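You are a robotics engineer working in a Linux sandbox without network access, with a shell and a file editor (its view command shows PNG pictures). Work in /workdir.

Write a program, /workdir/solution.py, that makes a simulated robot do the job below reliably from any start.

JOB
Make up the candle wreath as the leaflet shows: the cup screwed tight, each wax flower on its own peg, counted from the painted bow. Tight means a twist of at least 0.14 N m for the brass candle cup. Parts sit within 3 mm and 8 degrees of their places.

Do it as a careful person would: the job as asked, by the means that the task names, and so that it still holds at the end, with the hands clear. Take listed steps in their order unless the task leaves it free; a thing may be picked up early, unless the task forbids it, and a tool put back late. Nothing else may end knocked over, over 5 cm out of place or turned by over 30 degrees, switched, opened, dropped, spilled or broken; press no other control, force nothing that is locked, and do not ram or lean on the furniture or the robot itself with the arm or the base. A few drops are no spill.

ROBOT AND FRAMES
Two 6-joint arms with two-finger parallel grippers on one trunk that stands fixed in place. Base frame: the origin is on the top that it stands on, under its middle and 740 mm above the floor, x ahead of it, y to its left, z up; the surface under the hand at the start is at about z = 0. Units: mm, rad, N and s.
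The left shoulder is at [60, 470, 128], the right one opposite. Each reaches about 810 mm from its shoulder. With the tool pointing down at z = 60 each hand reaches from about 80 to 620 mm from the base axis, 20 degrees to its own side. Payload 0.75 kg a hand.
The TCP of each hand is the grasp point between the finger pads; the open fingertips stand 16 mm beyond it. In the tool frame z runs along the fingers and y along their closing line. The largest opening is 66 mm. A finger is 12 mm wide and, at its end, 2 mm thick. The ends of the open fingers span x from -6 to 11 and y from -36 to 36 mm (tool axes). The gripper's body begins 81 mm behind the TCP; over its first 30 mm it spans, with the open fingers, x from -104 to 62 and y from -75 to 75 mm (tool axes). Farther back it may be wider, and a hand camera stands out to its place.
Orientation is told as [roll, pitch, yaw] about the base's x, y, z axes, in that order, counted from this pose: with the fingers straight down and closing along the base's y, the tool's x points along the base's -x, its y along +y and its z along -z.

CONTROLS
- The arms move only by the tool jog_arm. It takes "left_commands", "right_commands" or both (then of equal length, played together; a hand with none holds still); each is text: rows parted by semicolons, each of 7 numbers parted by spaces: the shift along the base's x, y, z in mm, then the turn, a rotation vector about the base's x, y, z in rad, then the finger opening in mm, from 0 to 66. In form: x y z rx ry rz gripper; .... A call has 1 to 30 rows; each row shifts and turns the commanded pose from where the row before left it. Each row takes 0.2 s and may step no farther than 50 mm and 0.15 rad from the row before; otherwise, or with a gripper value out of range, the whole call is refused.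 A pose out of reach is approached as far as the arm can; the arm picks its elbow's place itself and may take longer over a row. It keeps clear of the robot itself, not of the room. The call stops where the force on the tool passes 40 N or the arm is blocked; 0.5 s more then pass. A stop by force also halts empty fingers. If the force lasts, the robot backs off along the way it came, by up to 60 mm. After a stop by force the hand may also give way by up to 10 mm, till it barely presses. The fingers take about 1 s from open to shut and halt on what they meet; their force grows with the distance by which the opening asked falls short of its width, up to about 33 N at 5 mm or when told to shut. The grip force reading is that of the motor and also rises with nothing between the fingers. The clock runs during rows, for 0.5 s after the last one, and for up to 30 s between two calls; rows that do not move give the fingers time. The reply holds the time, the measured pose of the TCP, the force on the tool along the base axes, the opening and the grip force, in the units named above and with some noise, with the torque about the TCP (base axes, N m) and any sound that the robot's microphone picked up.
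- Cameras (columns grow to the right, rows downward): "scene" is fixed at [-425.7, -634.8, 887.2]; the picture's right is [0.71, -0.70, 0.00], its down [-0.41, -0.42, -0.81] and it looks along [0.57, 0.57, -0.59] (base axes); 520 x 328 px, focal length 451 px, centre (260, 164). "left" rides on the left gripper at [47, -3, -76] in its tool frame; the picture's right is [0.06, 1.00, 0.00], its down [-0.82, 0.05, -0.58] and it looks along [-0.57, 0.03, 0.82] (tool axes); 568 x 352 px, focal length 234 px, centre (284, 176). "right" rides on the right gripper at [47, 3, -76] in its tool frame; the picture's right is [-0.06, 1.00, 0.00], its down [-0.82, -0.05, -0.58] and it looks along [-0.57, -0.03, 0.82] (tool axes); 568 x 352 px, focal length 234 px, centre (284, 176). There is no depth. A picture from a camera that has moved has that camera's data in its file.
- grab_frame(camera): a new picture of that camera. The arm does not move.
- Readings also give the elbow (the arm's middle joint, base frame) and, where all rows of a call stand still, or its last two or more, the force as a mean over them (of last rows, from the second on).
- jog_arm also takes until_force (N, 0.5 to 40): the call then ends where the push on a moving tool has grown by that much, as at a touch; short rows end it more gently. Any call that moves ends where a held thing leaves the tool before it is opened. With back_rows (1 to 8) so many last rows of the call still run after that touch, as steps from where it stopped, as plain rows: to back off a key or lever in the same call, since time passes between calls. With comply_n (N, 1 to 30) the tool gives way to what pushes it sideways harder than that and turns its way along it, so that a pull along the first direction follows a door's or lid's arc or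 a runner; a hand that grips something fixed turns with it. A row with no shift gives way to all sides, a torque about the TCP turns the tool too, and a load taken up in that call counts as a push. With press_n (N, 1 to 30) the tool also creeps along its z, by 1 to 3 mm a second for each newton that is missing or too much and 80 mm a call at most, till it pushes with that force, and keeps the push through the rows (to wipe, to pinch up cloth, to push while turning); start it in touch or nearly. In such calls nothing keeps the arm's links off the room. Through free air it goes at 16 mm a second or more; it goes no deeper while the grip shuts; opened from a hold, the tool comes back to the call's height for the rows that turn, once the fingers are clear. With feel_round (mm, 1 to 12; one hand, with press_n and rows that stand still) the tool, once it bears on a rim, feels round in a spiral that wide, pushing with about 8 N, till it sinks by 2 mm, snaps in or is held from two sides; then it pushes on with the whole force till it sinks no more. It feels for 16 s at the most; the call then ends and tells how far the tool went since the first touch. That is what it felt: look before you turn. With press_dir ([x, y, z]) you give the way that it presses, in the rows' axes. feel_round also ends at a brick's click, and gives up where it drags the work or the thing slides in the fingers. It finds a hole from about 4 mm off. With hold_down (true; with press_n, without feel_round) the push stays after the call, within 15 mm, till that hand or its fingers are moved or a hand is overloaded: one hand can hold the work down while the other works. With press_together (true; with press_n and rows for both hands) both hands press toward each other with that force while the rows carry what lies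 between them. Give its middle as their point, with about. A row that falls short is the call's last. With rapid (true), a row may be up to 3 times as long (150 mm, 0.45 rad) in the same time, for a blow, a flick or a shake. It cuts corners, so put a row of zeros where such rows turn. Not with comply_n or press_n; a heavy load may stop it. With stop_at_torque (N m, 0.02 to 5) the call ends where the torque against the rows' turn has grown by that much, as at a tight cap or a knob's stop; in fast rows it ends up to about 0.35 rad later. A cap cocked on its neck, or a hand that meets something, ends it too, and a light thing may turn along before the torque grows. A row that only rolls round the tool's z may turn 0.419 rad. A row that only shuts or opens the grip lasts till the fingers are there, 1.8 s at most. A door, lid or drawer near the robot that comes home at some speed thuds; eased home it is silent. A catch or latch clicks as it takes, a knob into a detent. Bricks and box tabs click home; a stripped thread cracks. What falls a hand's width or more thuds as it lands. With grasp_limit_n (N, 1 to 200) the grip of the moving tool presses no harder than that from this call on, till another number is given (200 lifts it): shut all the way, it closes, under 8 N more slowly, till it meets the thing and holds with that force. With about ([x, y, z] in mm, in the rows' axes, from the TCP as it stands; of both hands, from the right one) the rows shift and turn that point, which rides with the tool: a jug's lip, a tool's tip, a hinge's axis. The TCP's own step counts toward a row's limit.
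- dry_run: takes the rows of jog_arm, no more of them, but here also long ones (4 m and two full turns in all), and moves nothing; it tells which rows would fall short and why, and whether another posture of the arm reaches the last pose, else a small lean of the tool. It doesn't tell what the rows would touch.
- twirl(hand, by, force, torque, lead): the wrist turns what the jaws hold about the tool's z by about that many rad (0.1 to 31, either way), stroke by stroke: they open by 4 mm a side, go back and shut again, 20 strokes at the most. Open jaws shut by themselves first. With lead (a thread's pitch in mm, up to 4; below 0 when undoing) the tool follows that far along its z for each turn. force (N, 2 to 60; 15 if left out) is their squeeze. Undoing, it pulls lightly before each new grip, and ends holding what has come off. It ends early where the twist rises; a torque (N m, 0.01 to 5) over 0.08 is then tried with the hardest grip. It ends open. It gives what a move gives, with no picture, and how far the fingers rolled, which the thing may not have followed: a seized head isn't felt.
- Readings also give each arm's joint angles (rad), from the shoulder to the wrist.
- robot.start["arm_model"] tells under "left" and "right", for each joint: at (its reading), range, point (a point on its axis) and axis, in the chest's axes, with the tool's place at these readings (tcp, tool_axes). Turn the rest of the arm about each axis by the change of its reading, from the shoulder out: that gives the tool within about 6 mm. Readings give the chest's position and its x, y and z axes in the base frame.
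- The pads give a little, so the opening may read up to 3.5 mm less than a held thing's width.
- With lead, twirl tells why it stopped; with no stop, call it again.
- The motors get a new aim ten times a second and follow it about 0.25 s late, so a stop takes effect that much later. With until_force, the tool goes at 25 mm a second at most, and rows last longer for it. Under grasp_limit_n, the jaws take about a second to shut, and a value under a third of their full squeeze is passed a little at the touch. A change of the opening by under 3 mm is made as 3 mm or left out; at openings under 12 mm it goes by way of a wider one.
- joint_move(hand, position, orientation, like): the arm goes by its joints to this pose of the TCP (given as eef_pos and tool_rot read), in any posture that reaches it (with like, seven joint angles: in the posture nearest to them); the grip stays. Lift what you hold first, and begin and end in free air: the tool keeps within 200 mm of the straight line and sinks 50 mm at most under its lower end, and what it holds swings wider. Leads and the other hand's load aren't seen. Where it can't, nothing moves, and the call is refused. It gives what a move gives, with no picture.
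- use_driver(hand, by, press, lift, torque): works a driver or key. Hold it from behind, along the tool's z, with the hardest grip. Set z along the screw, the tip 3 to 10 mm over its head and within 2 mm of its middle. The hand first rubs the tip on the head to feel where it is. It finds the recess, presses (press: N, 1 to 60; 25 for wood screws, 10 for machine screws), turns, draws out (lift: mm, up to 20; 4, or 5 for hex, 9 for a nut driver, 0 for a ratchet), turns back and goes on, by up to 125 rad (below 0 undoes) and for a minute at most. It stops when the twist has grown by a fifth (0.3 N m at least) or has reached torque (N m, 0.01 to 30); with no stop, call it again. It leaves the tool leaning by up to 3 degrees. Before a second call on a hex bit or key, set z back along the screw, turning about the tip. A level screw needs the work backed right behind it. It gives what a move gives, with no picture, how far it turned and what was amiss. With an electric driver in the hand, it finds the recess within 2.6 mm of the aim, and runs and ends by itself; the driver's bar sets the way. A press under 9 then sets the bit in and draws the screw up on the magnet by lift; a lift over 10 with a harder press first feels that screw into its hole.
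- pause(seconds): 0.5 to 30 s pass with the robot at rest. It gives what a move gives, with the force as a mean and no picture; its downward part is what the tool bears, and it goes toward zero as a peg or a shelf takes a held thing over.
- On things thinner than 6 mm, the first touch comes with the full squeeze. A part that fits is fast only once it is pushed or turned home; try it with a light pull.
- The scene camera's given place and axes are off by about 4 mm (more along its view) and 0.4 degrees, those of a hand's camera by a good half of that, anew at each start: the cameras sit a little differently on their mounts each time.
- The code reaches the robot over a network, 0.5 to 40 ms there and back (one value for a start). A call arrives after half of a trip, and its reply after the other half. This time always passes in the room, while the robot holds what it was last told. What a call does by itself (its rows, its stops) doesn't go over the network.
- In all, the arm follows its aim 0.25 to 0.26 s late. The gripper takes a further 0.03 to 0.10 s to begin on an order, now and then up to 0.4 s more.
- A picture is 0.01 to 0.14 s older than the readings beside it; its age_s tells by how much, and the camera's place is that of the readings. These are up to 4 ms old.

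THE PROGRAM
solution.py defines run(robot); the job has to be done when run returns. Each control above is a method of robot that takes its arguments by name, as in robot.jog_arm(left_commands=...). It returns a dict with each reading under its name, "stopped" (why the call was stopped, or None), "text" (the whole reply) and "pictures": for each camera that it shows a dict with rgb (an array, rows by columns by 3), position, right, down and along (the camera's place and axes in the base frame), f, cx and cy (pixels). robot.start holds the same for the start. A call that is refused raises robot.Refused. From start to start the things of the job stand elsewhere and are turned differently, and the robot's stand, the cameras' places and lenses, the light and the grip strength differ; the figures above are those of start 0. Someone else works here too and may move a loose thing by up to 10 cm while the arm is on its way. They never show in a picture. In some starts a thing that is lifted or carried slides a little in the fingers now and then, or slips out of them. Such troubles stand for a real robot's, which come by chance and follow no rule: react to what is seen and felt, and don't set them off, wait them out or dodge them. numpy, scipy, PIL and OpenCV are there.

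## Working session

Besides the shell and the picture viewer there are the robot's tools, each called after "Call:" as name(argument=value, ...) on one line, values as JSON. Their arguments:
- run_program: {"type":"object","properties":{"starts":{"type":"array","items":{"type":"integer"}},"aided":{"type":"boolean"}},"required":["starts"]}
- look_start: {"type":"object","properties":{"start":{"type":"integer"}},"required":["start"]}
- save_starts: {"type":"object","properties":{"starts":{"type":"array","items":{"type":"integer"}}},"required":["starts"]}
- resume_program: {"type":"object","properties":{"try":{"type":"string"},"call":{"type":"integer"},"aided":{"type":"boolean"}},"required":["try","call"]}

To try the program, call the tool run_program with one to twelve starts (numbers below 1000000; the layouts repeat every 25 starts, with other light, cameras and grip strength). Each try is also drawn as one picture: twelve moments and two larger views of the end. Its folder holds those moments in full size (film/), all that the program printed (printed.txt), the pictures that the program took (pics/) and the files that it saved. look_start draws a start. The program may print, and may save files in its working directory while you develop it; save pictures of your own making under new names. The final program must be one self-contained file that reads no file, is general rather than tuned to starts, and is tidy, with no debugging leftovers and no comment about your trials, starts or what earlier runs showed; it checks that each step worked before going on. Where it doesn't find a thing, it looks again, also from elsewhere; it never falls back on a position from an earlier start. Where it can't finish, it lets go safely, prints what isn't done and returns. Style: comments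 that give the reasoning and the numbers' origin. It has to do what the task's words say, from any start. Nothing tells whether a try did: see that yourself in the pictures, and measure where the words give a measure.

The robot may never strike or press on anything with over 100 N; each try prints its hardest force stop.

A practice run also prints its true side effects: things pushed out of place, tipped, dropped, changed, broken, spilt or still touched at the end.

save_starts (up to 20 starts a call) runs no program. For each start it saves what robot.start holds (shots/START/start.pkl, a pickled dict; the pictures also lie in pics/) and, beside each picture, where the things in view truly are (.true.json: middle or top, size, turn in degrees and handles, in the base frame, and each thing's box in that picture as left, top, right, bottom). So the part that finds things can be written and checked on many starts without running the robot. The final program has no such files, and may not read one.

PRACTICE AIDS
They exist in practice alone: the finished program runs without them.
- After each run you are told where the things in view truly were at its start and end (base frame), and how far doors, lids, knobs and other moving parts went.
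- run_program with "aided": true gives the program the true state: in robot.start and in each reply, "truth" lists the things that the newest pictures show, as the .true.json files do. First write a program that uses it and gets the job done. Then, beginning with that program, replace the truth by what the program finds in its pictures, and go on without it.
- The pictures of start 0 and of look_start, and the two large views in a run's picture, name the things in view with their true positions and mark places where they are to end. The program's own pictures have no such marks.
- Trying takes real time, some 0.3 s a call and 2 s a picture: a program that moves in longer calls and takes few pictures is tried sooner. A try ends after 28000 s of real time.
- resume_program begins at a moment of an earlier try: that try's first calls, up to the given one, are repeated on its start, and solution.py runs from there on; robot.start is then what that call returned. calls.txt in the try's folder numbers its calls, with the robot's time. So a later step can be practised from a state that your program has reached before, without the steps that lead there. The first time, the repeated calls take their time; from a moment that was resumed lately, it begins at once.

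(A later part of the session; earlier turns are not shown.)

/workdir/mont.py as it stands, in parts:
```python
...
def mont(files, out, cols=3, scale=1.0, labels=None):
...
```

```bash
cd /workdir; cat exp_base.py exp.py mont.py truths.py; cat t7.py t8.py
```

```text
import pickle, traceback
np.set_printoptions(precision=2,suppress=True,linewidth=190,threshold=100000)
class Spy:
    def __init__(s,robot): s.r=robot; s.start=robot.start; s.Refused=robot.Refused; s.truth=robot.start.get('truth'); s.verbose=False; s.n=0
    def __getattr__(s,name):
        def call(**kw):
            r=getattr(s.r,name)(**kw); s.n+=1
            if r.get('truth'): s.truth=r['truth']
            if name!='grab_frame':
                odd=[l for l in r['text'].split('\n') if not l.startswith(('t:','left_','right_','chest','left joints','right joints','every row'))]
                if odd or r['stopped']: print('   #',s.n,name,r.get('t'),r['stopped'],odd)
            return r
        return call
class Exp:
    def __init__(s,robot):
        s.robot=Spy(robot); s.cal=Calibration(); s.arms={h:Arm(s.robot,h,s.cal) for h in HANDS}; s.G=Garland(); s.log=[]; s.placed=[]
    def true(s,n,near=None):
        T=[t for t in s.robot.truth if n in t['name']]
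        if near is not None: T.sort(key=lambda t:flat(np.array(t['centre'][:2])-near[:2]))
        return T[0] if T else None
    def view(s,arm,tag=''):
        p=s.robot.grab_frame(camera=arm.hand)['pictures'][arm.hand]
        v=View(p,arm.camera(s.cal.state)); d=cv2.morphologyEx(v.dark().astype(np.uint8),cv2.MORPH_OPEN,np.ones((5,5)))
        n,lab=cv2.connectedComponents(d); big=np.isin(lab,[k for k in np.unique(lab[-3:]) if k>0])
        v.free=(cv2.dilate(big.astype(np.uint8),np.ones((7,7)))==0).astype(np.uint8)
        s.log.append(dict(tag=tag,hand=arm.hand,pic=p,pose=v.pose.copy(),tool=arm.pose,width=arm.width,truth=s.robot.truth,state=s.cal.state.copy(),reading=arm.reading))
        return v
    def board(s,arm,v,bare=False,hidden=()):
        cal=s.cal
        for first in ((True,False) if bare and not hasattr(arm,'seen') else (False,)):
            v.pose=arm.camera(cal.state); B0=cal.board
            H=cal.sensitivity(lambda x:gap(B0,v.pose@inverse(arm.camera(x))@board_pose(*x[24:])))
            S=H@cal.spread@H.T+np.diag([.3,.3,.3,.002,.002,.002])**2
            if first:
                x,y,yaw,sc,dk=find_bare_board(v,B0[:3,3],45); g=board_pose(x,y,cal.state[26]); B,C,n=match_pegs(v,g,S); print('first',n,sc,gap(B0,B)*[1,1,1,57,57,57])
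                cal.update(H,S,gap(B0,B),S); arm.seen=1; continue
            if bare: B,C,n=match_pegs(v,B0,S)
            else: B=B0
            free=v.free.copy()
            for k in range(9): v.paint(free,carry(B,peg_outline(k,1.5)),0)
            for pts in hidden: v.paint(free,pts,0)
            for pts in s.placed: v.paint(free,carry(B,pts),0)
            if bare:
                if n>=7: s.G.learn(v,B,free)
            else: B,C,n=s.G.match(v,B0,free,S)
            print('  board',round(n,2),gap(B0,B)*[1,1,1,57,57,57],'sd',np.sqrt(np.diag(C))*[1,1,1,57,57,57])
            cam=v.pose; cal.update(H,S,gap(B0,B),C)
        return arm.camera(cal.state)@inverse(cam)@B
    def setup(s,hands=HANDS):
        for a in s.arms.values(): s.park(a)
        s.robot.grab_frame(camera='scene')
        b=s.true('board'); s.cal.set_board([*b['centre'][:2],np.radians(b['yaw']-90)],.5,.01)
        for h in hands:
            a=s.arms[h]
            for dy,lean,z in ((0,0,150),(.9,.1,140),(-1.0,-.15,150),(-.1,.35,120)):
                c=s.cal.board[:3,3]; yaw=a.heading(c)+dy*a.side
                T=tool_pose(c,yaw,lean); T=shifted(T,-T[:3,2]*z*.95+T[:3,0]*55)
                while a.link.stretch(T)>585: T=shifted(T,-np.r_[np.cos(a.heading(c)),np.sin(a.heading(c)),0]*5)
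                a.move(T); s.board(a,s.view(a,'board'),True)
            print(h,'zeros',np.degrees(a.zeros),s.cal.state[a.slots][6:9])
            s.park(a)
    def park(s,a): a.move(shifted(a.pose,[0,0,max(0,130-a.pose[2,3])])); a.move(tool_pose([250,380*a.side,260],0))
    def show(s,a,msg,goal=None):
        print(msg,'t',a.reply['t'],'p',a.pose[:3,3],'' if goal is None else gap(goal,a.pose)*[1,1,1,57,57,57],'F',a.force,'M',a.reply[a.hand+'_wrist_torque'],'w',a.width,a.reply[a.hand+'_grasp_force'])
    def tell(s,*names,near=None):
        for n in names:
            t=s.true(n,near); print('    truth',n,t and (t['centre'],t['yaw'],t['tilt'],t['foot_top_z']))
    def pick(s,a,name,yaw,lean,z,near=None,opening=66):
        s.robot.grab_frame(camera='scene')
        c=np.array(s.true(name,near)['centre']); G=tool_pose([c[0],c[1],z],yaw,lean)
        a.opening=opening
        a.move(shifted(G,[0,0,110])); a.move(shifted(G,[0,0,55])); s.view(a,name+' over')
        c=np.array(s.true(name,c)['centre']); G=tool_pose([c[0],c[1],z],yaw,lean)
        a.move(shifted(G,[0,0,55])); a.move(G,12); s.show(a,'down',G); print('settle',a.settle(G),a.tries); s.show(a,'settled',G); s.view(a,name+' round')
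        a.grip(0); s.show(a,'shut',G); s.view(a,name+' shut'); s.tell(name,near=c)
        held=inverse(a.pose)@frame(np.eye(3),[c[0],c[1],0]); held[1,3]=0
        a.move(shifted(G,[0,0,80])); s.show(a,'up'); s.view(a,name+' held'); s.tell(name,near=c)
        return held
def run(robot):
    x=Exp(robot)
    try: experiment(x)
    except Exception: traceback.print_exc(file=__import__('sys').stdout)
    pickle.dump(x.log,open('log.pkl','wb'))
def experiment(x):
    x.setup()
    a=x.arms['right']
    cyl=lambda r,h:np.r_[circle(r,0),circle(r,h)]
    def align(name,yaw,foot,lean=0):
        b=np.array(x.true('board')['centre']); G=tool_pose([b[0],b[1],foot-held[2,3]*-1+0],yaw,lean)
        G=tool_pose([b[0],b[1],foot+grip_z],yaw,lean)
        a.move(shifted(G,[0,0,70])); a.move(shifted(G,[0,0,6]),12); a.settle(shifted(G,[0,0,3]))
        for k in range(2):
            x.view(a,name+' hover'); t=x.true(name); b=np.array(x.true('board')['centre']); d=b-t['centre']; d[2]=foot-t['foot_top_z'][0]
            G=frame(G[:3,:3],a.pose[:3,3]+d); print('off',d,'settle',a.settle(G),a.tries)
        x.view(a,name+' hover'); x.tell(name,'board'); return G
    def lower(name,G,depths):
        for h in depths:
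            g=shifted(G,[0,0,-h]); a.drive([a.joints+a.fine_step(gap(a.pose,g)[:3])]); x.show(a,f'down {h}',g); x.view(a,name+' on'); x.tell(name)
    grip_z=26; held=x.pick(a,'cup',0.4,0,grip_z)
    B=x.cal.board; head=a.heading(B[:3,3]); yaw=head+2.7
    a.move(shifted(a.pose,[0,0,30])); G=align('cup',yaw,32)
    lower('cup',G,(3,6,9,10,11))
    def roll(total,step,**o):
        n=int(np.ceil(abs(total)/step)); z=a.link.pose(a.joints+a.trail)[:3,2]; q=a.joints[5]
        r=a.jog([np.r_[0,0,0,z*total/n]]*n,roll=True,**o); print('   rolled',round(a.joints[5]-q,3),'of',total,'q6',a.joints[5]); return r['stopped']
    for stroke in range(8):
        st=None
        for k in range(3):
            st=roll(1.75,.3,stop_at_torque=.1); x.show(a,f'stroke {stroke} {k}',G); x.view(a,'cup tw'); x.tell('cup','board')
            if st: break
        if st: break
        a.grip(60); roll(-5.25,.4); G[2,3]=48; print('settle',a.settle(G),a.tries); a.grip(0); x.show(a,'regrip',G)
    for k in range(10):
        roll(.012,.012); a.jog([np.zeros(6)]*2); x.show(a,'nudge',G); x.view(a,'cup tw'); x.tell('cup','board')
    a.jog([np.zeros(6)]*8,press_n=10,press_dir=[0,0,-1]); x.show(a,'pressed',G)
    for k in range(6):
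        roll(.02,.02); a.jog([np.zeros(6)]*2); x.show(a,'nudge',G); x.view(a,'cup tw'); x.tell('cup','board')
    a.jog([np.r_[0,0,10,0,0,0]]); x.show(a,'relaxed',G)
    a.grip(66); a.move(shifted(a.pose,[0,0,70])); x.view(a,'cup done'); x.tell('cup','board')
    x.park(a)
    a=x.arms['left']
    for name,grip_z,top in (('ring',18,50),('candle',70,56)):
        x.robot.grab_frame(camera='scene'); c=np.array(x.true(name)['centre'])
        a.move(shifted(a.pose,[0,0,60]))
        held=x.pick(a,name,a.heading(c)-.6*(name=='candle'),0,grip_z)
        a.move(shifted(a.pose,[0,0,40])); G=align(name,a.heading(B[:3,3]),top)
        for h in range(4,36,4):
            lower(name,G,[h])
            if a.pose[2,3]-G[2,3]+h>4.5: break
        a.grip(66); x.show(a,'open',G); a.move(shifted(a.pose,[0,0,70])); x.view(a,name+' left'); x.tell(name,'cup','board')
import cv2, numpy as np, sys
def mont(files, out, cols=3, scale=1.0, labels=None):
    ims=[]
    for i,f in enumerate(files):
        im=cv2.imread(f) if isinstance(f,str) else f.copy()
        if scale!=1: im=cv2.resize(im,None,fx=scale,fy=scale,interpolation=cv2.INTER_CUBIC)
        if labels: cv2.putText(im,str(labels[i]),(4,14),0,0.5,(0,0,255),1)
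        ims.append(im)
    h=max(i.shape[0] for i in ims); w=max(i.shape[1] for i in ims)
    rows=(len(ims)+cols-1)//cols
    M=np.zeros((rows*h,cols*w,3),np.uint8)
    for k,im in enumerate(ims):
        M[k//cols*h:k//cols*h+im.shape[0],k%cols*w:k%cols*w+im.shape[1]]=im
    cv2.imwrite(out,M)
import json,glob,numpy as np
def truth(s):
    T={}
    for f in glob.glob(f'shots/{s}/pics/*.true.json'):
        d=json.load(open(f)); d=d if isinstance(d,list) else d.get('things',d)
        for t in d: T[(t['name'],tuple(t.get('centre',t.get('middle'))))]=t
    return T
import pickle,numpy as np,itertools
exec(open('src/a_geom.py').read()+open('src/b_view.py').read())
np.set_printoptions(precision=2,suppress=True,linewidth=170)
st=pickle.load(open('shots/0/start.pkl','rb'))
def finger(opening,side): return np.array([(2+a*(5+.32*s),side*(opening/2+b*(3+.42*s)),16-s) for s in (0,12,25,40,58,75) for a in (-1,0,1) for b in (0,1)])
BODY=np.array([(x,y*k,z) for z in (-81,-130) for x,y in ((-104,35),(-45,75),(45,75),(62,25)) for k in (-1,1)])
X,Y=np.meshgrid(np.arange(0,621,20.),np.arange(-450,681,20.),indexing='ij'); P=np.dstack([X,Y,0*X+15])
area=(np.hypot(X,Y)>70)&(np.hypot(X-60,abs(Y)-470)>150)&~((X<150)&(abs(Y)>470))&~((X>560)&(abs(Y-50)<200))
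for h in HANDS:
    side=1 if h=='left' else -1
    L=Linkage(st,h); p=st['pictures'][h]
    rot=Rotation.from_euler('xyz',st[h+'_tool_rot']).as_matrix()@TOOL_DOWN; M=inverse(frame(rot,st[h+'_eef_pos']))@camera_pose(p)
    v=View(p,M); 
    for k in (-1,1): v.paint(v.free,finger(66,k),0)
    free=cv2.erode(v.free,np.ones((35,35)),borderValue=0,borderType=cv2.BORDER_CONSTANT)
    if h=='left':
        im=p['rgb'][...,::-1].copy(); im[v.free==0,2]=200; cv2.imwrite('v/m.png',im)
    C=[]
    for z,hd,r,dy,lean in itertools.product((260,320),(0,20,40,60,75),(260,330,400,460),(-1.5,-1,-.5,0,.5,1,1.5),(-.3,0,.3)):
        a=-side*np.radians(hd); T=tool_pose(L.shoulder*[1,1,0]+[r*np.cos(a),r*np.sin(a),z],a+dy*side,lean); q=L.joints(T)
        pts=carry(T,np.r_[finger(66,1),finger(66,-1),BODY])
        corner=L.shoulder+about(2,q[0])@about(1,q[1]-.2)@UP*300
        if L.stretch(T)>570 or corner[1]>520 or pts[:,1].max()>555 or q[4]<.4 or q[4]>2.1 or (pts[:,0]-420-.577*pts[:,2]).max()>-20 or np.hypot(pts[:,0],pts[:,1]).min()<60 or q[1]<-.35: continue
        v.pose=T@M; d=P-v.pose[:3,3]; rng=np.linalg.norm(d,axis=2)
        C.append(((z,hd,r,dy,lean),(v.sample(free,P)>.5)&(rng<650)&(-d[...,2]/rng>.55)&(d@v.pose[:3,2]>50)))
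    mine=area&(Y*side>-20+0*X)
    best=None
    rs=np.random.default_rng(0)
    A=np.array([c[mine] for _,c in C])
    for n in (3,4):
      best=(0,None)
      for trial in range(30):
        S=list(rs.choice(len(C),n))
        for it in range(4*n):
            rest=np.any([A[j] for k,j in enumerate(S) if k!=it%n],0); S[it%n]=int((A&~rest).sum(1).argmax())
        sc=A[S].any(0).mean()
        if sc>best[0]: best=(sc,S)
      print(h,n,len(C),best[0],[C[j][0] for j in best[1]])
    cov=np.any([C[j][1] for j in best[1]],0)
    for i in range(X.shape[0]-1,-1,-2): print(''.join(' ' if not area[i,j] else '#' if cov[i,j] else '.' for j in range(X.shape[1]-1,-1,-1)))
import pickle,numpy as np,itertools
exec(open('src/a_geom.py').read()+open('src/b_view.py').read()+open('src/c_board.py').read())
np.set_printoptions(precision=2,suppress=True,linewidth=170)
st=pickle.load(open('shots/0/start.pkl','rb'))
def finger(opening,side): return np.array([(2+a*(5+.32*s),side*(opening/2+b*(3+.42*s)),16-s) for s in (0,12,25,40,58,75) for a in (-1,0,1) for b in (0,1)])
h='right'; side=-1; L=Linkage(st,h); p=st['pictures'][h]
rot=Rotation.from_euler('xyz',st[h+'_tool_rot']).as_matrix()@TOOL_DOWN; M=inverse(frame(rot,st[h+'_eef_pos']))@camera_pose(p)
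v=View(p,M)
for k in (-1,1): v.paint(v.free,finger(66,k),0)
free=cv2.erode(v.free,np.ones((15,15)),borderValue=0,borderType=cv2.BORDER_CONSTANT)
prior=np.r_[np.radians([1.3,.8,1,2.2,2.2,3]),[2.5]*3,np.radians([.25]*3),30,30,.3]
def viewpose(c,dy,lean,d):
    hd=np.arctan2(c[1]-L.shoulder[1],c[0]-L.shoulder[0]); T=tool_pose([0,0,0],hd+dy,lean); cam=T@M
    T=shifted(T,c-cam[:3,3]-cam[:3,2]*d)
    n=0
    while L.stretch(T)>580: T=shifted(T,-np.r_[np.cos(hd),np.sin(hd),0]*5); n+=5
    return T
def info(T,c):
    q=L.joints(T)
    def f(x):
        v.pose=L.pose(q+x[:6])@nudged(M,x[6:12]); v.pose=nudged(v.pose,x[15:]); return v.project(carry(board_pose(c[0]+x[12],c[1]+x[13],2+x[14]),PEGS+[0,0,4.3]))
    px=f(np.zeros(21)); ok=np.array([0<a<567 and 0<b<351 and free[int(b),int(a)]>0 for a,b in px])
    if ok.sum()<6 or T[2,3]<110 or q[4]<.3 or q[4]>2.1 or q[1]<-.1: return None
    J=np.array([(f(s*1e-4)-px)[ok].ravel()/1e-4 for s in np.eye(21)]).T
    R=np.eye(len(J))*.3**2+J[:,15:]@np.diag(np.r_[[.2]*3,[.0015]*3]**2)@J[:,15:].T
    return J[:,:15].T@np.linalg.solve(R,J[:,:15])
picks=[tool_pose([x,y,18],yaw,0) for x,y,yaw in ((200,-330,1),(450,-300,0),(100,-100,2),(300,0,0),(300,-200,-1))]
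def outputs():
    O=[]
    for T in picks:
        q=L.joints(T); f=lambda x:np.r_[(L.pose(q+x[:6])@nudged(M,x[6:12]))[2,3],L.pose(q+x[:6])[2,3],L.pose(q+x[:6])[:2,2]*57]
        O.append(np.array([(f(s*1e-4)-f(s*0))/1e-4 for s in np.eye(15)]).T)
    return np.array(O)
O=outputs()
def sd(I):
    P=np.linalg.inv(np.diag(prior**-2.)+I); return np.r_[np.sqrt(np.einsum('pij,jk,pik->pi',O,P,O)).max(0),np.sqrt(np.diag(P))[[6,7,8,12,13]]]
boards=[np.array([x,y,20.]) for x,y in ((310,10),(175,37),(410,60),(330,-40))]
opts=list(itertools.product((-2.6,-1.7,-.8,0,.8,1.7,2.6),(-.6,-.3,0,.3,.6),(200,240,300,400)))
Is=[[info(viewpose(c,*o),c) for c in boards] for o in opts]
good=[k for k in range(len(opts)) if sum(i is not None for i in Is[k])>=4]
print(len(good))
def cost(S): return sum((sd(sum(Is[k][b] for k in S))*[1,.7,1,1,1,1,.3,.1,.1])@(sd(sum(Is[k][b] for k in S))*[1,.7,1,1,1,1,.3,.1,.1]) for b in range(4))
for n in (3,4,5,6):
    S=good[:n]
    for it in range(3*n):
        S[it%n]=min(good,key=lambda k:cost(S[:it%n]+[k]+S[it%n+1:]))
    print(n,[opts[k] for k in S],[int(viewpose(boards[0],*opts[k])[2,3]) for k in S])
    for b in range(4): print('   ',sd(sum(Is[k][b] for k in S)))
```

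View /workdir/start0/pics/000_scene.png

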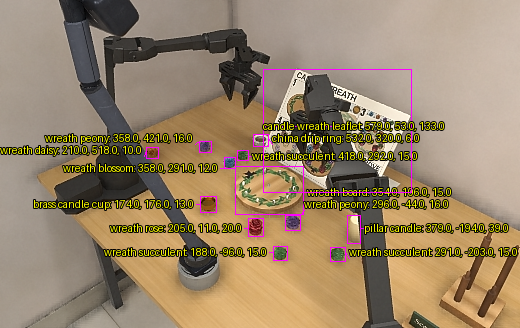

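```bash
cd /workdir; ls runs/004_start0 runs/005_start7 runs/010_start7 shots/0 shots/0/pics; python3 -c "
import pickle
for r in ['004_start0','005_start1','005_start7','005_start18','006_start7','007_start7','010_start7']:
    import glob
    f=glob.glob('runs/'+r+'/**/log.pkl',recursive=True)
    print(r,f)
    if f:
        L=pickle.load(open(f[0],'rb')); print([ (l.get('tag'),l.get('hand')) if isinstance(l,dict) else type(l) for l in L][:70])
"; cat shots/0/pics/*scene*.true.json | head -c 3500
```

```text
runs/004_start0:
calls.txt
film
film.png
log.pkl
pics
printed.txt
solution.py

runs/005_start7:
calls.txt
film
film.png
log.pkl
pics
printed.txt
solution.py

runs/010_start7:
calls.txt
film
film.png
log.pkl
pics
printed.txt
solution.py

shots/0:
pics
start.pkl

shots/0/pics:
000_left.json
000_left.png
000_left.true.json
000_right.json
000_right.png
000_right.true.json
000_scene.json
000_scene.png
000_scene.true.json
004_start0 ['runs/004_start0/log.pkl']
[('blossom side', 'left'), ('peony side', 'left'), ('peony top', 'left'), ('blossom top', 'left'), ('succ top', 'left'), ('ring', 'left'), ('ring', 'left'), ('cup', 'left'), ('cup', 'left'), ('board', 'left'), ('board', 'left'), ('board', 'left'), ('board', 'left'), ('board', 'left'), ('board', 'left'), ('board', 'left'), ('board', 'left'), ('board', 'left'), ('board', 'left'), ('board', 'right'), ('board', 'right'), ('board', 'right'), ('board', 'right'), ('board', 'right'), ('board', 'right'), ('board', 'right'), ('board', 'right'), ('rose', 'right'), ('rose', 'right'), ('candle', 'right'), ('candle', 'right'), ('fingers', 'right'), ('fingers', 'right')]
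005_start1 ['runs/005_start1/log.pkl']
[<class 'list'>, <class 'list'>, (None, None)]
005_start7 ['runs/005_start7/log.pkl']
[<class 'list'>, <class 'list'>, (None, None)]
005_start18 ['runs/005_start18/log.pkl']
[<class 'list'>, <class 'list'>, (None, None)]
006_start7 ['runs/006_start7/log.pkl']
[('board', 'left'), ('board', 'left'), ('board', 'left'), ('board', 'left'), ('board', 'right'), ('board', 'right'), ('board', 'right'), ('board', 'right'), ('cup over', 'right'), ('cup round', 'right'), ('cup shut', 'right'), ('cup held', 'right'), ('cup hover', 'right'), ('cup hover', 'right'), ('cup on', 'right'), ('cup tw', 'right'), ('cup tw', 'right'), ('cup tw', 'right'), ('peony over', 'right'), ('peony round', 'right'), ('peony shut', 'right'), ('peony held', 'right'), ('peony hover', 'right'), ('peony hover', 'right'), ('peony on', 'right'), ('peony on', 'right'), ('peony on', 'right'), ('peony left', 'right'), ('succulent over', 'right'), ('succulent round', 'right'), ('succulent shut', 'right'), ('succulent held', 'right'), ('succulent hover', 'right'), ('succulent hover', 'right'), ('succulent on', 'right'), ('succulent on', 'right'), ('succulent on', 'right'), ('succulent left', 'right'), ('fingers', 'right'), ('fingers', 'right'), ('fingers', 'right'), ('fingers', 'right'), ('fingers', 'right'), ('other side', 'left'), ('other side', 'left'), ('other front', 'left'), ('other', 'right')]
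007_start7 ['runs/007_start7/log.pkl']
[('board', 'left'), ('board', 'left'), ('board', 'left'), ('board', 'left'), ('board', 'right'), ('board', 'right'), ('board', 'right'), ('board', 'right'), ('cup over', 'right'), ('cup round', 'right'), ('cup shut', 'right'), ('cup held', 'right'), ('cup hover', 'right'), ('cup hover', 'right'), ('cup hover', 'right'), ('cup on', 'right'), ('cup tw', 'right'), ('cup tw', 'right'), ('cup tw', 'right')]
010_start7 ['runs/010_start7/log.pkl']
[('board', 'left'), ('board', 'left'), ('board', 'left'), ('board', 'left'), ('board', 'right'), ('board', 'right'), ('board', 'right'), ('board', 'right'), ('cup over', 'right'), ('cup round', 'right'), ('cup shut', 'right'), ('cup held', 'right'), ('cup hover', 'right'), ('cup hover', 'right'), ('cup hover', 'right'), ('cup on', 'right'), ('cup on', 'right'), ('cup on', 'right'), ('cup on', 'right'), ('cup on', 'right'), ('cup tw', 'right'), ('cup tw', 'right'), ('cup tw', 'right'), ('cup tw', 'right'), ('cup tw', 'right'), ('cup tw', 'right'), ('cup tw', 'right'), ('cup tw', 'right'), ('cup tw', 'right'), ('cup tw', 'right'), ('cup tw', 'right'), ('cup tw', 'right'), ('cup tw', 'right'), ('cup tw', 'right'), ('cup tw', 'right'), ('cup tw', 'right'), ('cup tw', 'right'), ('cup tw', 'right'), ('cup tw', 'right'), ('cup tw', 'right'), ('cup tw', 'right'), ('cup tw', 'right'), ('cup tw', 'right'), ('cup tw', 'right'), ('cup tw', 'right'), ('cup tw', 'right'), ('cup tw', 'right'), ('cup tw', 'right'), ('cup tw', 'right'), ('cup tw', 'right'), ('cup tw', 'right'), ('cup tw', 'right'), ('cup done', 'right'), ('ring over', 'left'), ('ring round', 'left'), ('ring shut', 'left'), ('ring held', 'left'), ('ring hover', 'left'), ('ring hover', 'left'), ('ring hover', 'left'), ('ring on', 'left'), ('ring on',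 'left'), ('ring left', 'left'), ('candle over', 'left'), ('candle round', 'left'), ('candle shut', 'left'), ('candle held', 'left'), ('candle hover', 'left'), ('candle hover', 'left'), ('candle hover', 'left')]
{"time_s": 0.0, "things": [{"name": "wreath board", "centre": [354.0, 106.0, 15.0], "size": [208.0, 208.0, 29.0], "yaw": -179.0, "tilt": 0, "foot_top_z": [0.0, 29.0], "box": [235, 166, 303, 214]}, {"name": "wreath rose", "centre": [205.0, 11.0, 20.0], "size": [39.0, 38.0, 40.0], "yaw": -162.0, "tilt": 0, "foot_top_z": [0.0, 40.0], "box": [248, 218, 263, 236]}, {"name": "wreath succulent", "centre": [291.0, -203.0, 15.0], "size": [37.0, 36.0, 30.0], "yaw": 44.0, "tilt": 0, "foot_top_z": [0.0, 30.0], "box": [330, 247, 345, 261]}, {"name": "wreath peony", "centre": [296.0, -44.0, 16.0], "size": [41.0, 40.0, 32.0], "yaw": 154.0, "tilt": 0, "foot_top_z": [0.0, 32.0], "box": [285, 215, 300, 230]}, {"name": "wreath daisy", "centre": [210.0, 518.0, 10.0], "size": [41.0, 40.0, 21.0], "yaw": -37.0, "tilt": 0, "foot_top_z": [0.0, 21.0], "box": [146, 147, 158, 158]}, {"name": "wreath succulent", "centre": [418.0, 292.0, 15.0], "size": [37.0, 36.0, 30.0], "yaw": 100.0, "tilt": 0, "foot_top_z": [0.0, 30.0], "box": [237, 150, 248, 160]}, {"name": "wreath rose", "centre": [332.0, -272.0, 20.0], "size": [39.0, 38.0, 40.0], "yaw": -70.0, "tilt": 0, "foot_top_z": [0.0, 40.0]}, {"name": "wreath blossom", "centre": [358.0, 291.0, 12.0], "size": [39.0, 38.0, 24.0], "yaw": 71.0, "tilt": 0, "foot_top_z": [0.0, 24.0], "box": [224, 157, 235, 168]}, {"name": "wreath succulent", "centre": [188.0, -96.0, 15.0], "size": [37.0, 36.0, 30.0], "yaw": -13.0, "tilt": 0, "foot_top_z": [0.0, 30.0], "box": [273, 246, 287, 260]}, {"name": "wreath peony", "centre": [358.0, 421.0, 16.0], "size": [41.0, 40.0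, 32.0], "yaw": 23.0, "tilt": 0, "foot_top_z": [0.0, 32.0], "box": [199, 141, 211, 152]}, {"name": "pillar candle", "centre": [379.0, -194.0, 39.0], "size": [38.0, 38.0, 78.0], "yaw": 146.0, "tilt": 0, "foot_top_z": [0.0, 78.0], "box": [347, 215, 360, 243]}, {"name": "china drip ring", "centre": [532.0, 320.0, 6.0], "size": [58.0, 58.0, 12.0], "yaw": -78.0, "tilt": 0, "foot_top_z": [0.0, 12.0], "box": [253, 134, 268, 146]}, {"name": "brass candle cup", "centre": [174.0, 176.0, 13.0], "size": [46.0, 46.0, 26.0], "yaw": -23.0, "tilt": 0, "foot_top_z": [0.0, 26.0], "box": [200, 196, 216, 212]}, {"name": "candle wreath leaflet", "centre": [579.0, 53.0, 133.0], "size": [420.0, 193.0, 265.0], "yaw": -91.0, "tilt": 0, "foot_top_z": [0.0, 265.0], "box": [263, 69, 411, 192]}]}
```

```bash
cd /workdir; python3 -c "
import pickle
from mont import mont
L=pickle.load(open('runs/006_start7/log.pkl','rb'))
idx=[0,18,19,20,21,22,24,27,28,29,30,32]
mont([L[i]['pic']['rgb'][...,::-1] for i in idx],'v/a.png',3,1.0,[L[i]['tag'] for i in idx])
L=pickle.load(open('runs/010_start7/log.pkl','rb'))
idx=[8,9,10,12,52,53,54,55,57,62,63,65]
mont([L[i]['pic']['rgb'][...,::-1] for i in idx],'v/b.png',3,1.0,[L[i]['tag'] for i in idx])
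"
```

```text
(no output)
```

View /workdir/v/a.png

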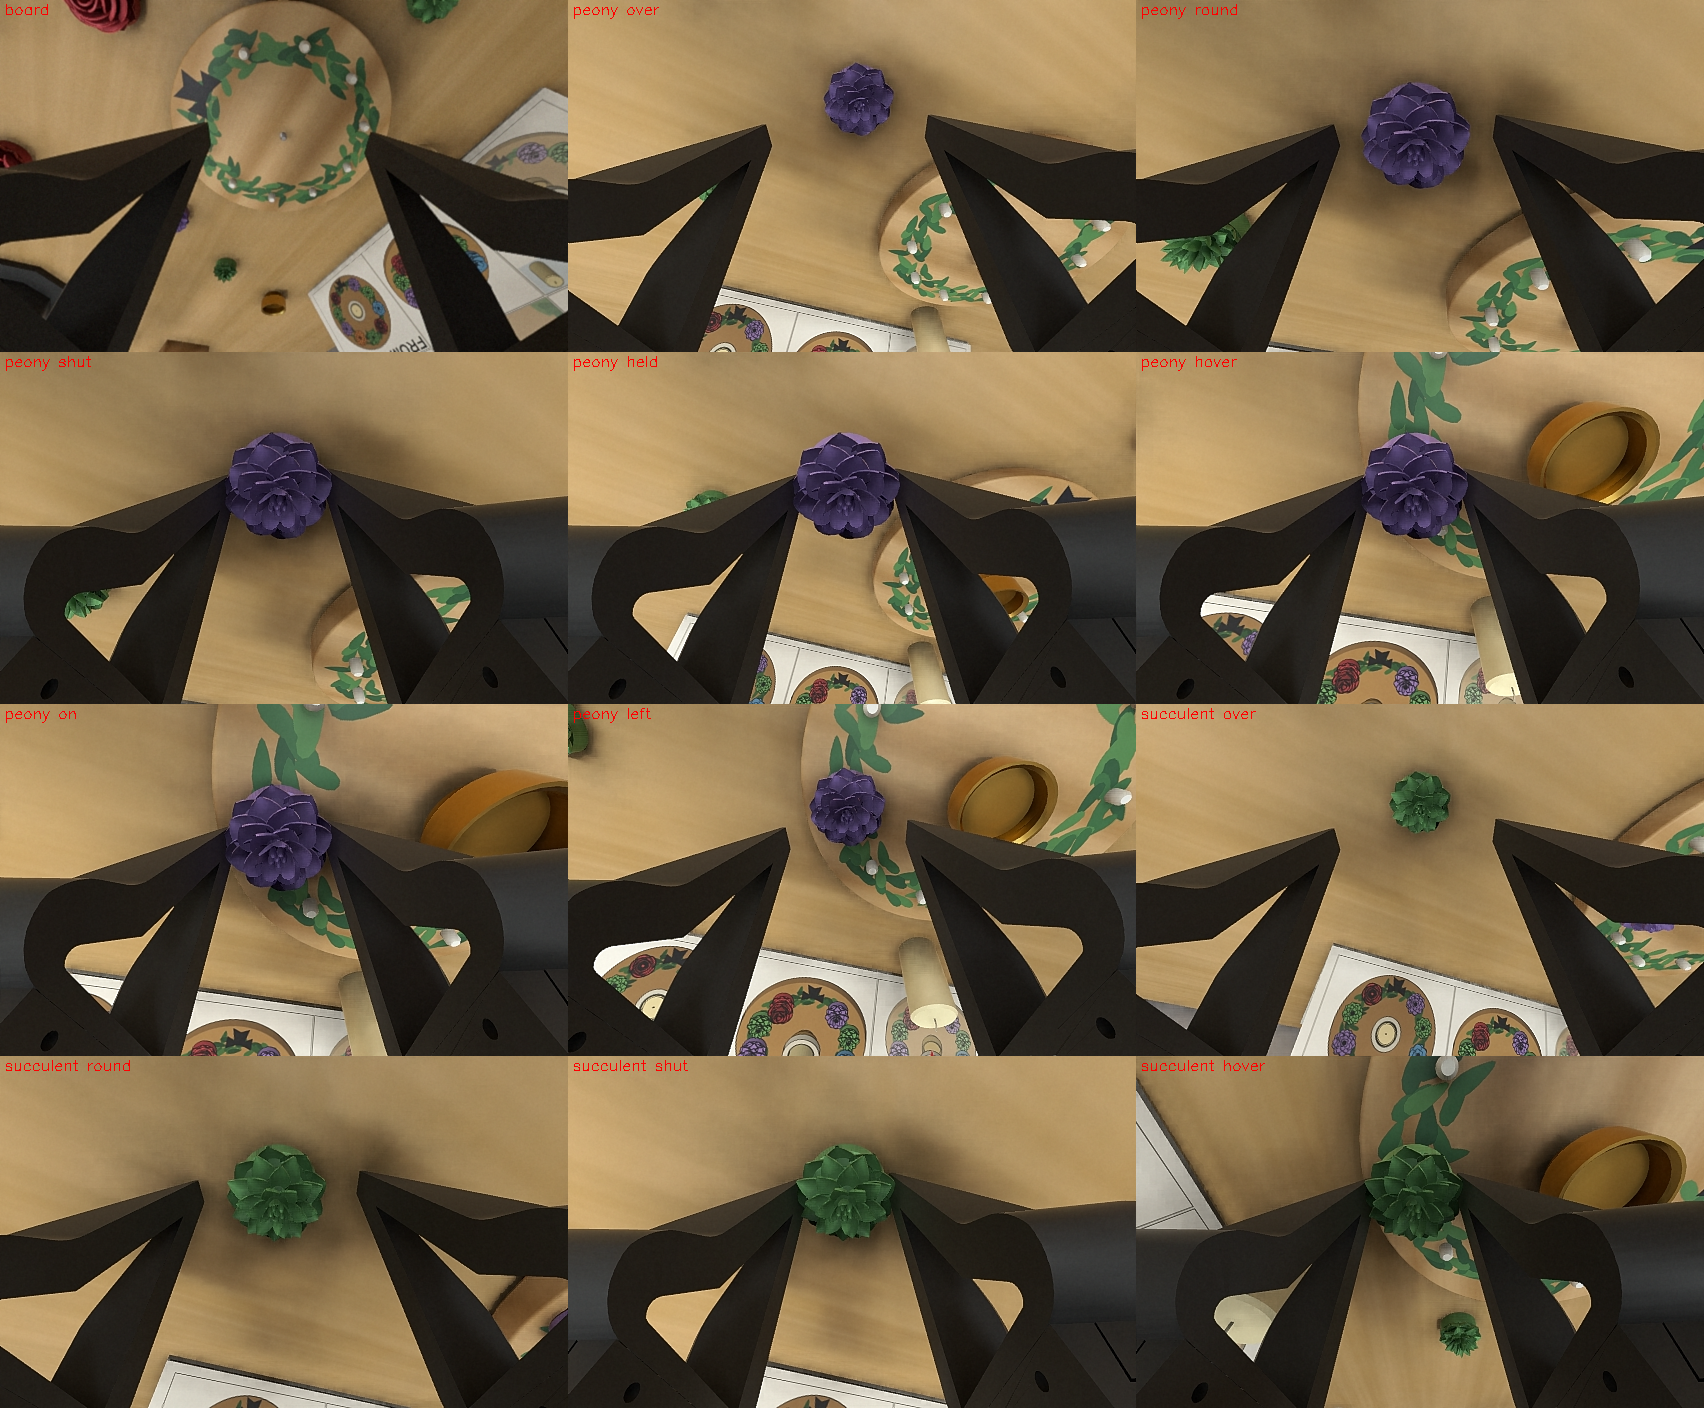

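View /workdir/v/b.png

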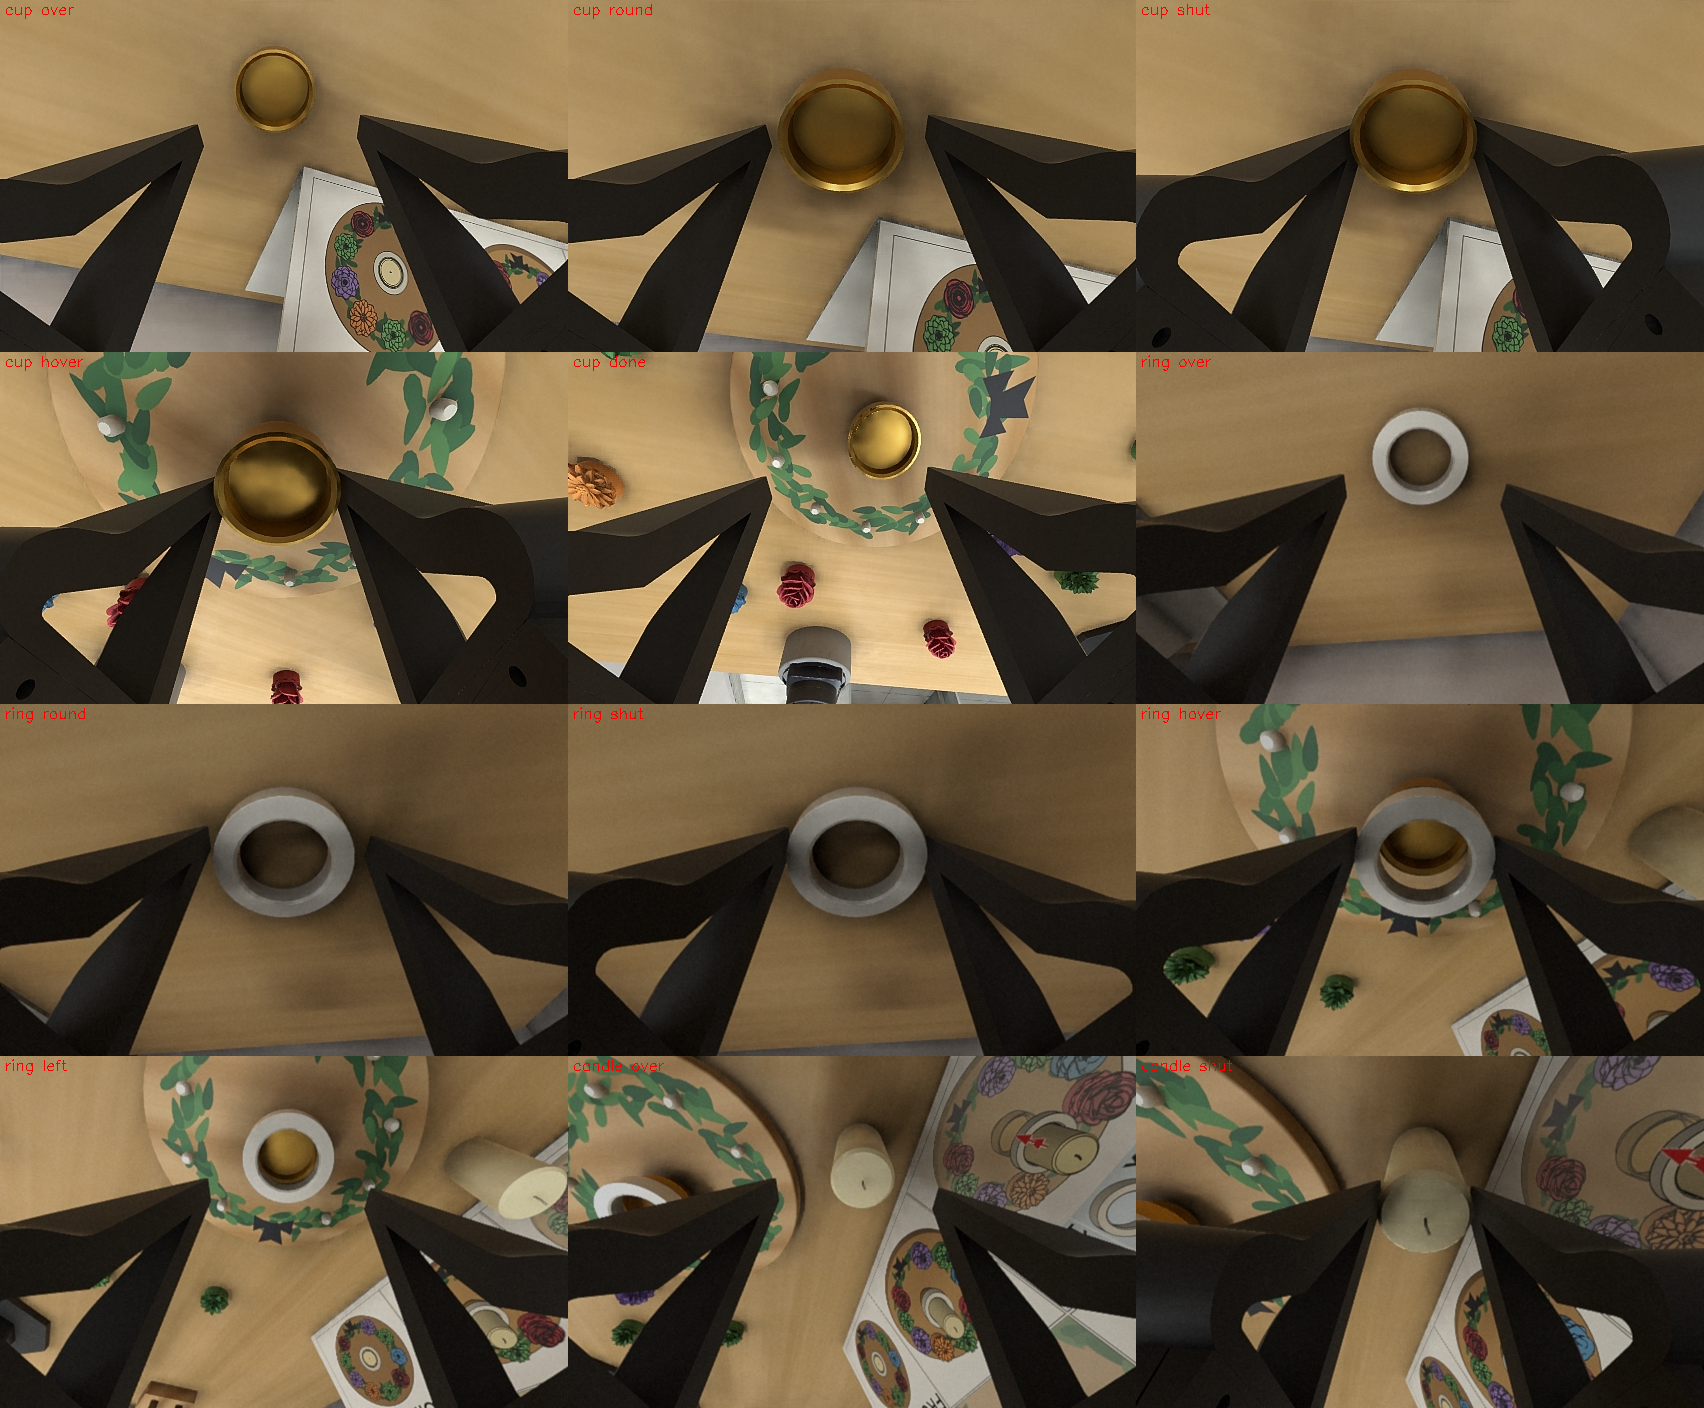

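```bash
cd /workdir; grep -n -E "stroke|nudge|pressed|relaxed|regrip|truth cup|truth board|rolled" runs/010_start7/printed.txt | cut -c1-200 | tail -95 | head -100
```

```text
90:    truth board ([306.0, -6.0, 15.0], -100.0, 0, [0.0, 30.0])
91:   rolled -5.238 of -5.25 q6 -2.641165283415609
93:regrip t 148.4 p [301.7    4.26  48.52] [-0.88  0.15  0.52  1.55  1.68 -0.58] F [ 8.4 11.   0.3] M [-0.43, -0.06, -0.04] w 44.4 21.9
94:   rolled 1.779 of 1.75 q6 -0.905842239794997
95:stroke 4 0 t 150.8 p [291.52   7.2   53.78] [-11.06   3.09   5.78  -0.94  -0.58 -99.43] F [ -5.3 -11.7  -6.1] M [0.2, -0.12, 0.05] w 44.0 20.9
96:    truth cup ([289.0, 12.0, 40.0], -86.0, 3, [26.0, 54.0])
97:    truth board ([289.0, 11.0, 20.0], -137.0, 3, [-1.0, 42.0])
98:   rolled 1.769 of 1.75 q6 0.8630835085619666
99:stroke 4 1 t 152.8 p [289.99   6.96  53.79] [-12.59   2.85   5.79  -1.48   4.79 158.9 ] F [ -4.8 -12.3  -6.6] M [0.05, -0.07, 0.03] w 44.0 20.7
100:    truth cup ([295.0, 8.0, 40.0], 174.0, 3, [25.0, 54.0])
101:    truth board ([295.0, 7.0, 20.0], 123.0, 3, [-3.0, 43.0])
102:   rolled 1.756 of 1.75 q6 2.619561248180667
103:stroke 4 2 t 154.6 p [290.68   7.61  53.57] [-11.9    3.5    5.57  -5.82   1.9   59.48] F [ -4.5 -13.7  -7.3] M [0.25, -0.09, 0.04] w 44.0 21.3
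104:    truth cup ([292.0, 1.0, 40.0], 74.0, 5, [25.0, 56.0])
105:    truth board ([293.0, -1.0, 21.0], 23.0, 4, [-3.0, 44.0])
106:   rolled -5.226 of -5.25 q6 -2.599704018937025
108:regrip t 166.7 p [307.64   2.08  49.97] [ 5.06 -2.03  1.97  0.11  0.02 -0.75] F [ 1.8 -2.6 22.9] M [-0.16, -0.06, -0.05] w 4.8 22.1
110:   rolled 0.182 of 1.75 q6 -2.488945343242252
111:stroke 5 0 t 167.7 p [308.68   2.98  50.21] [  6.1   -1.14   2.21   0.77  -0.03 -11.28] F [-3.9 -5.4 -0.5] M [0.21, -0.15, -0.03] w 4.1 21.6
112:    truth cup ([321.0, -14.0, 34.0], 137.0, 0, [21.0, 47.0])
113:    truth board ([321.0, -14.0, 15.0], 23.0, 0, [0.0, 29.0])
114:   rolled -0.004 of 0.012 q6 -2.493085951695444
115:nudge t 169.4 p [308.68   2.98  50.31] [  6.1   -1.13   2.31   0.78  -0.02 -11.16] F [-2.2 -3.8 -2.3] M [0.26, -0.04, 0.0] w 4.1 22.0
116:    truth cup ([321.0, -14.0, 34.0], 137.0, 0, [21.0, 47.0])
117:    truth board ([321.0, -14.0, 15.0], 23.0, 0, [0.0, 29.0])
118:   rolled 0.009 of 0.012 q6 -2.481730042964239
119:nudge t 171.1 p [308.68   2.97  50.31] [  6.1   -1.14   2.31   0.75  -0.04 -11.67] F [-2.4 -4.7 -2.1] M [0.27, -0.03, 0.08] w 4.1 22.7
120:    truth cup ([321.0, -14.0, 34.0], 137.0, 0, [21.0, 47.0])
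121:    truth board ([321.0, -14.0, 15.0], 23.0, 0, [0.0, 29.0])
122:   rolled 0.012 of 0.012 q6 -2.470091755360004
123:nudge t 172.8 p [308.46   2.67  50.32] [  5.88  -1.44   2.32   0.45  -0.07 -12.36] F [ -5.7 -10.2  -4.4] M [0.26, -0.02, 0.06] w 4.1 21.7
124:    truth cup ([321.0, -14.0, 34.0], 137.0, 0, [21.0, 47.0])
125:    truth board ([321.0, -14.0, 15.0], 24.0, 0, [0.0, 29.0])
126:   rolled 0.008 of 0.012 q6 -2.4599007192371154
127:nudge t 174.5 p [308.56   2.88  50.34] [  5.98  -1.24   2.34   0.49   0.02 -12.98] F [1.  0.5 0.1] M [-0.21, 0.15, 0.07] w 4.1 22.0
128:    truth cup ([321.0, -14.0, 34.0], 136.0, 0, [21.0, 47.0])
129:    truth board ([321.0, -14.0, 15.0], 24.0, 0, [0.0, 29.0])
130:   rolled 0.012 of 0.012 q6 -2.4466885421124824
131:nudge t 176.2 p [308.78   2.96  50.3 ] [  6.2   -1.15   2.3    0.64  -0.1  -13.67] F [3.1 7.1 3.4] M [-0.35, 0.22, 0.05] w 4.1 21.8
132:    truth cup ([321.0, -14.0, 34.0], 136.0, 0, [21.0, 47.0])
133:    truth board ([321.0, -14.0, 15.0], 24.0, 0, [0.0, 29.0])
134:   rolled 0.007 of 0.012 q6 -2.4387629133048643
135:nudge t 178.0 p [308.88   2.96  50.3 ] [  6.3   -1.15   2.3    0.61  -0.11 -14.18] F [-1.7 -5.8 -2.9] M [0.28, 0.03, 0.11] w 4.1 22.1
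136:    truth cup ([320.0, -14.0, 34.0], 135.0, 0, [21.0, 47.0])
137:    truth board ([321.0, -14.0, 15.0], 24.0, 0, [0.0, 29.0])
138:   rolled 0.018 of 0.012 q6 -2.4184771892166643
139:nudge t 179.7 p [309.18   3.16  50.3 ] [  6.6   -0.95   2.3    0.65  -0.08 -15.26] F [3.5 6.6 1. ] M [-0.29, 0.24, 0.04] w 4.1 21.8
140:    truth cup ([320.0, -14.0, 34.0], 134.0, 0, [21.0, 47.0])
141:    truth board ([321.0, -14.0, 15.0], 23.0, 0, [0.0, 29.0])
142:   rolled 0.008 of 0.012 q6 -2.4107007249472803
143:nudge t 181.4 p [309.38   3.14  50.49] [  6.8   -0.97   2.49   0.6   -0.18 -15.77] F [-1.8 -5.5 -2.6] M [0.24, 0.0, 0.12] w 4.1 22.0
144:    truth cup ([320.0, -14.0, 34.0], 134.0, 0, [21.0, 47.0])
145:    truth board ([320.0, -14.0, 15.0], 23.0, 0, [0.0, 29.0])
146:   rolled 0.006 of 0.012 q6 -2.402147136067308
147:nudge t 183.1 p [309.48   3.05  50.49] [  6.9   -1.06   2.49   0.63  -0.16 -16.17] F [-1.7 -6.4 -2. ] M [0.23, 0.02, 0.08] w 4.1 21.8
148:    truth cup ([320.0, -15.0, 34.0], 134.0, 0, [21.0, 47.0])
149:    truth board ([320.0, -15.0, 15.0], 23.0, 0, [0.0, 29.0])
150:   rolled 0.019 of 0.012 q6 -2.382717988098137
151:nudge t 184.8 p [309.77   2.93  50.49] [  7.19  -1.18   2.49   0.52  -0.22 -17.25] F [-1.1 -3.4 -2.4] M [0.17, 0.05, 0.12] w 4.1 22.0
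152:    truth cup ([320.0, -15.0, 34.0], 132.0, 0, [21.0, 47.0])
153:    truth board ([320.0, -15.0, 15.0], 23.0, 0, [0.0, 29.0])
154:pressed t 187.0 p [309.93   3.31  50.09] [  7.35  -0.8    2.09   1.21  -0.45 -18.18] F [-0.7  0.6 12. ] M [-0.45, 0.32, -0.1] w 4.1 21.8
155:   rolled 0.003 of 0.02 q6 -2.3629325098470217
156:nudge t 188.7 p [310.04   3.4   50.17] [  7.46  -0.71   2.17   1.3   -0.54 -18.46] F [-2.  -3.8  8.1] M [-0.23, 0.1, 0.04] w 4.1 21.5
157:    truth cup ([320.0, -15.0, 34.0], 131.0, 0, [21.0, 47.0])
158:    truth board ([320.0, -15.0, 15.0], 23.0, 0, [0.0, 29.0])
159:   rolled 0.018 of 0.02 q6 -2.3424118268075294
160:nudge t 190.4 p [310.34   3.5   50.16] [  7.76  -0.61   2.16   1.33  -0.53 -19.71] F [-1.  -4.4  7.7] M [-0.19, 0.13, 0.0] w 4.1 21.9
161:    truth cup ([320.0, -15.0, 34.0], 130.0, 0, [21.0, 47.0])
162:    truth board ([320.0, -15.0, 15.0], 23.0, 0, [0.0, 29.0])
163:   rolled 0.012 of 0.02 q6 -2.3268395643252426
164:nudge t 192.1 p [310.74   3.49  50.26] [  8.16  -0.62   2.26   1.34  -0.54 -20.51] F [ 0.6 -1.2  7.4] M [-0.32, 0.24, 0.01] w 4.1 22.3
165:    truth cup ([320.0, -15.0, 34.0], 129.0, 0, [21.0, 47.0])
166:    truth board ([320.0, -15.0, 15.0], 23.0, 0, [0.0, 29.0])
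167:   rolled 0.021 of 0.02 q6 -2.3048136306836815
168:nudge t 193.8 p [311.15   3.58  50.23] [  8.57  -0.53   2.23   1.47  -0.62 -21.82] F [-0.4 -1.6  8.5] M [-0.33, 0.23, 0.06] w 4.1 22.0
169:    truth cup ([320.0, -15.0, 34.0], 128.0, 0, [21.0, 47.0])
170:    truth board ([320.0, -15.0, 15.0], 23.0, 0, [0.0, 29.0])
171:   rolled 0.021 of 0.02 q6 -2.2820930062349554
172:nudge t 195.5 p [311.75   3.88  50.44] [  9.18  -0.23   2.44   1.58  -0.52 -23.17] F [1.9 1.  8.1] M [-0.38, 0.27, -0.03] w 4.1 21.9
173:    truth cup ([320.0, -15.0, 34.0], 126.0, 0, [21.0, 47.0])
174:    truth board ([320.0, -15.0, 15.0], 23.0, 0, [0.0, 29.0])
175:   rolled 0.015 of 0.02 q6 -2.2661362871795587
176:nudge t 197.2 p [312.06   4.07  50.42] [  9.48  -0.04   2.42   1.56  -0.61 -23.97] F [-3.  -8.7  4.2] M [0.18, 0.08, 0.07] w 4.1 22.3
177:    truth cup ([320.0, -15.0, 34.0], 126.0, 0, [21.0, 47.0])
178:    truth board ([320.0, -15.0, 15.0], 23.0, 0, [0.0, 29.0])
179:relaxed t 198.0 p [310.47   2.01  50.53] [  7.89  -2.1    2.53   0.71  -0.42 -24.09] F [-1.1 -4.  -1.4] M [0.08, -0.03, 0.1] w 4.1 22.4
180:    truth cup ([319.0, -17.0, 34.0], 126.0, 0, [21.0, 47.0])
181:    truth board ([319.0, -17.0, 15.0], 23.0, 0, [0.0, 29.0])
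192:    truth board ([319.0, -17.0, 15.0], 23.0, 0, [0.0, 29.0])
199:    truth cup ([319.0, -17.0, 34.0], 125.0, 0, [21.0, 47.0])
200:    truth board ([319.0, -17.0, 15.0], 23.0, 0, [0.0, 29.0])
214:    truth board ([319.0, -17.0, 15.0], 23.0, 0, [0.0, 29.0])
231:    truth cup ([319.0, -17.0, 34.0], 126.0, 0, [21.0, 47.0])
232:    truth board ([319.0, -17.0, 15.0], 23.0, 0, [0.0, 29.0])
```

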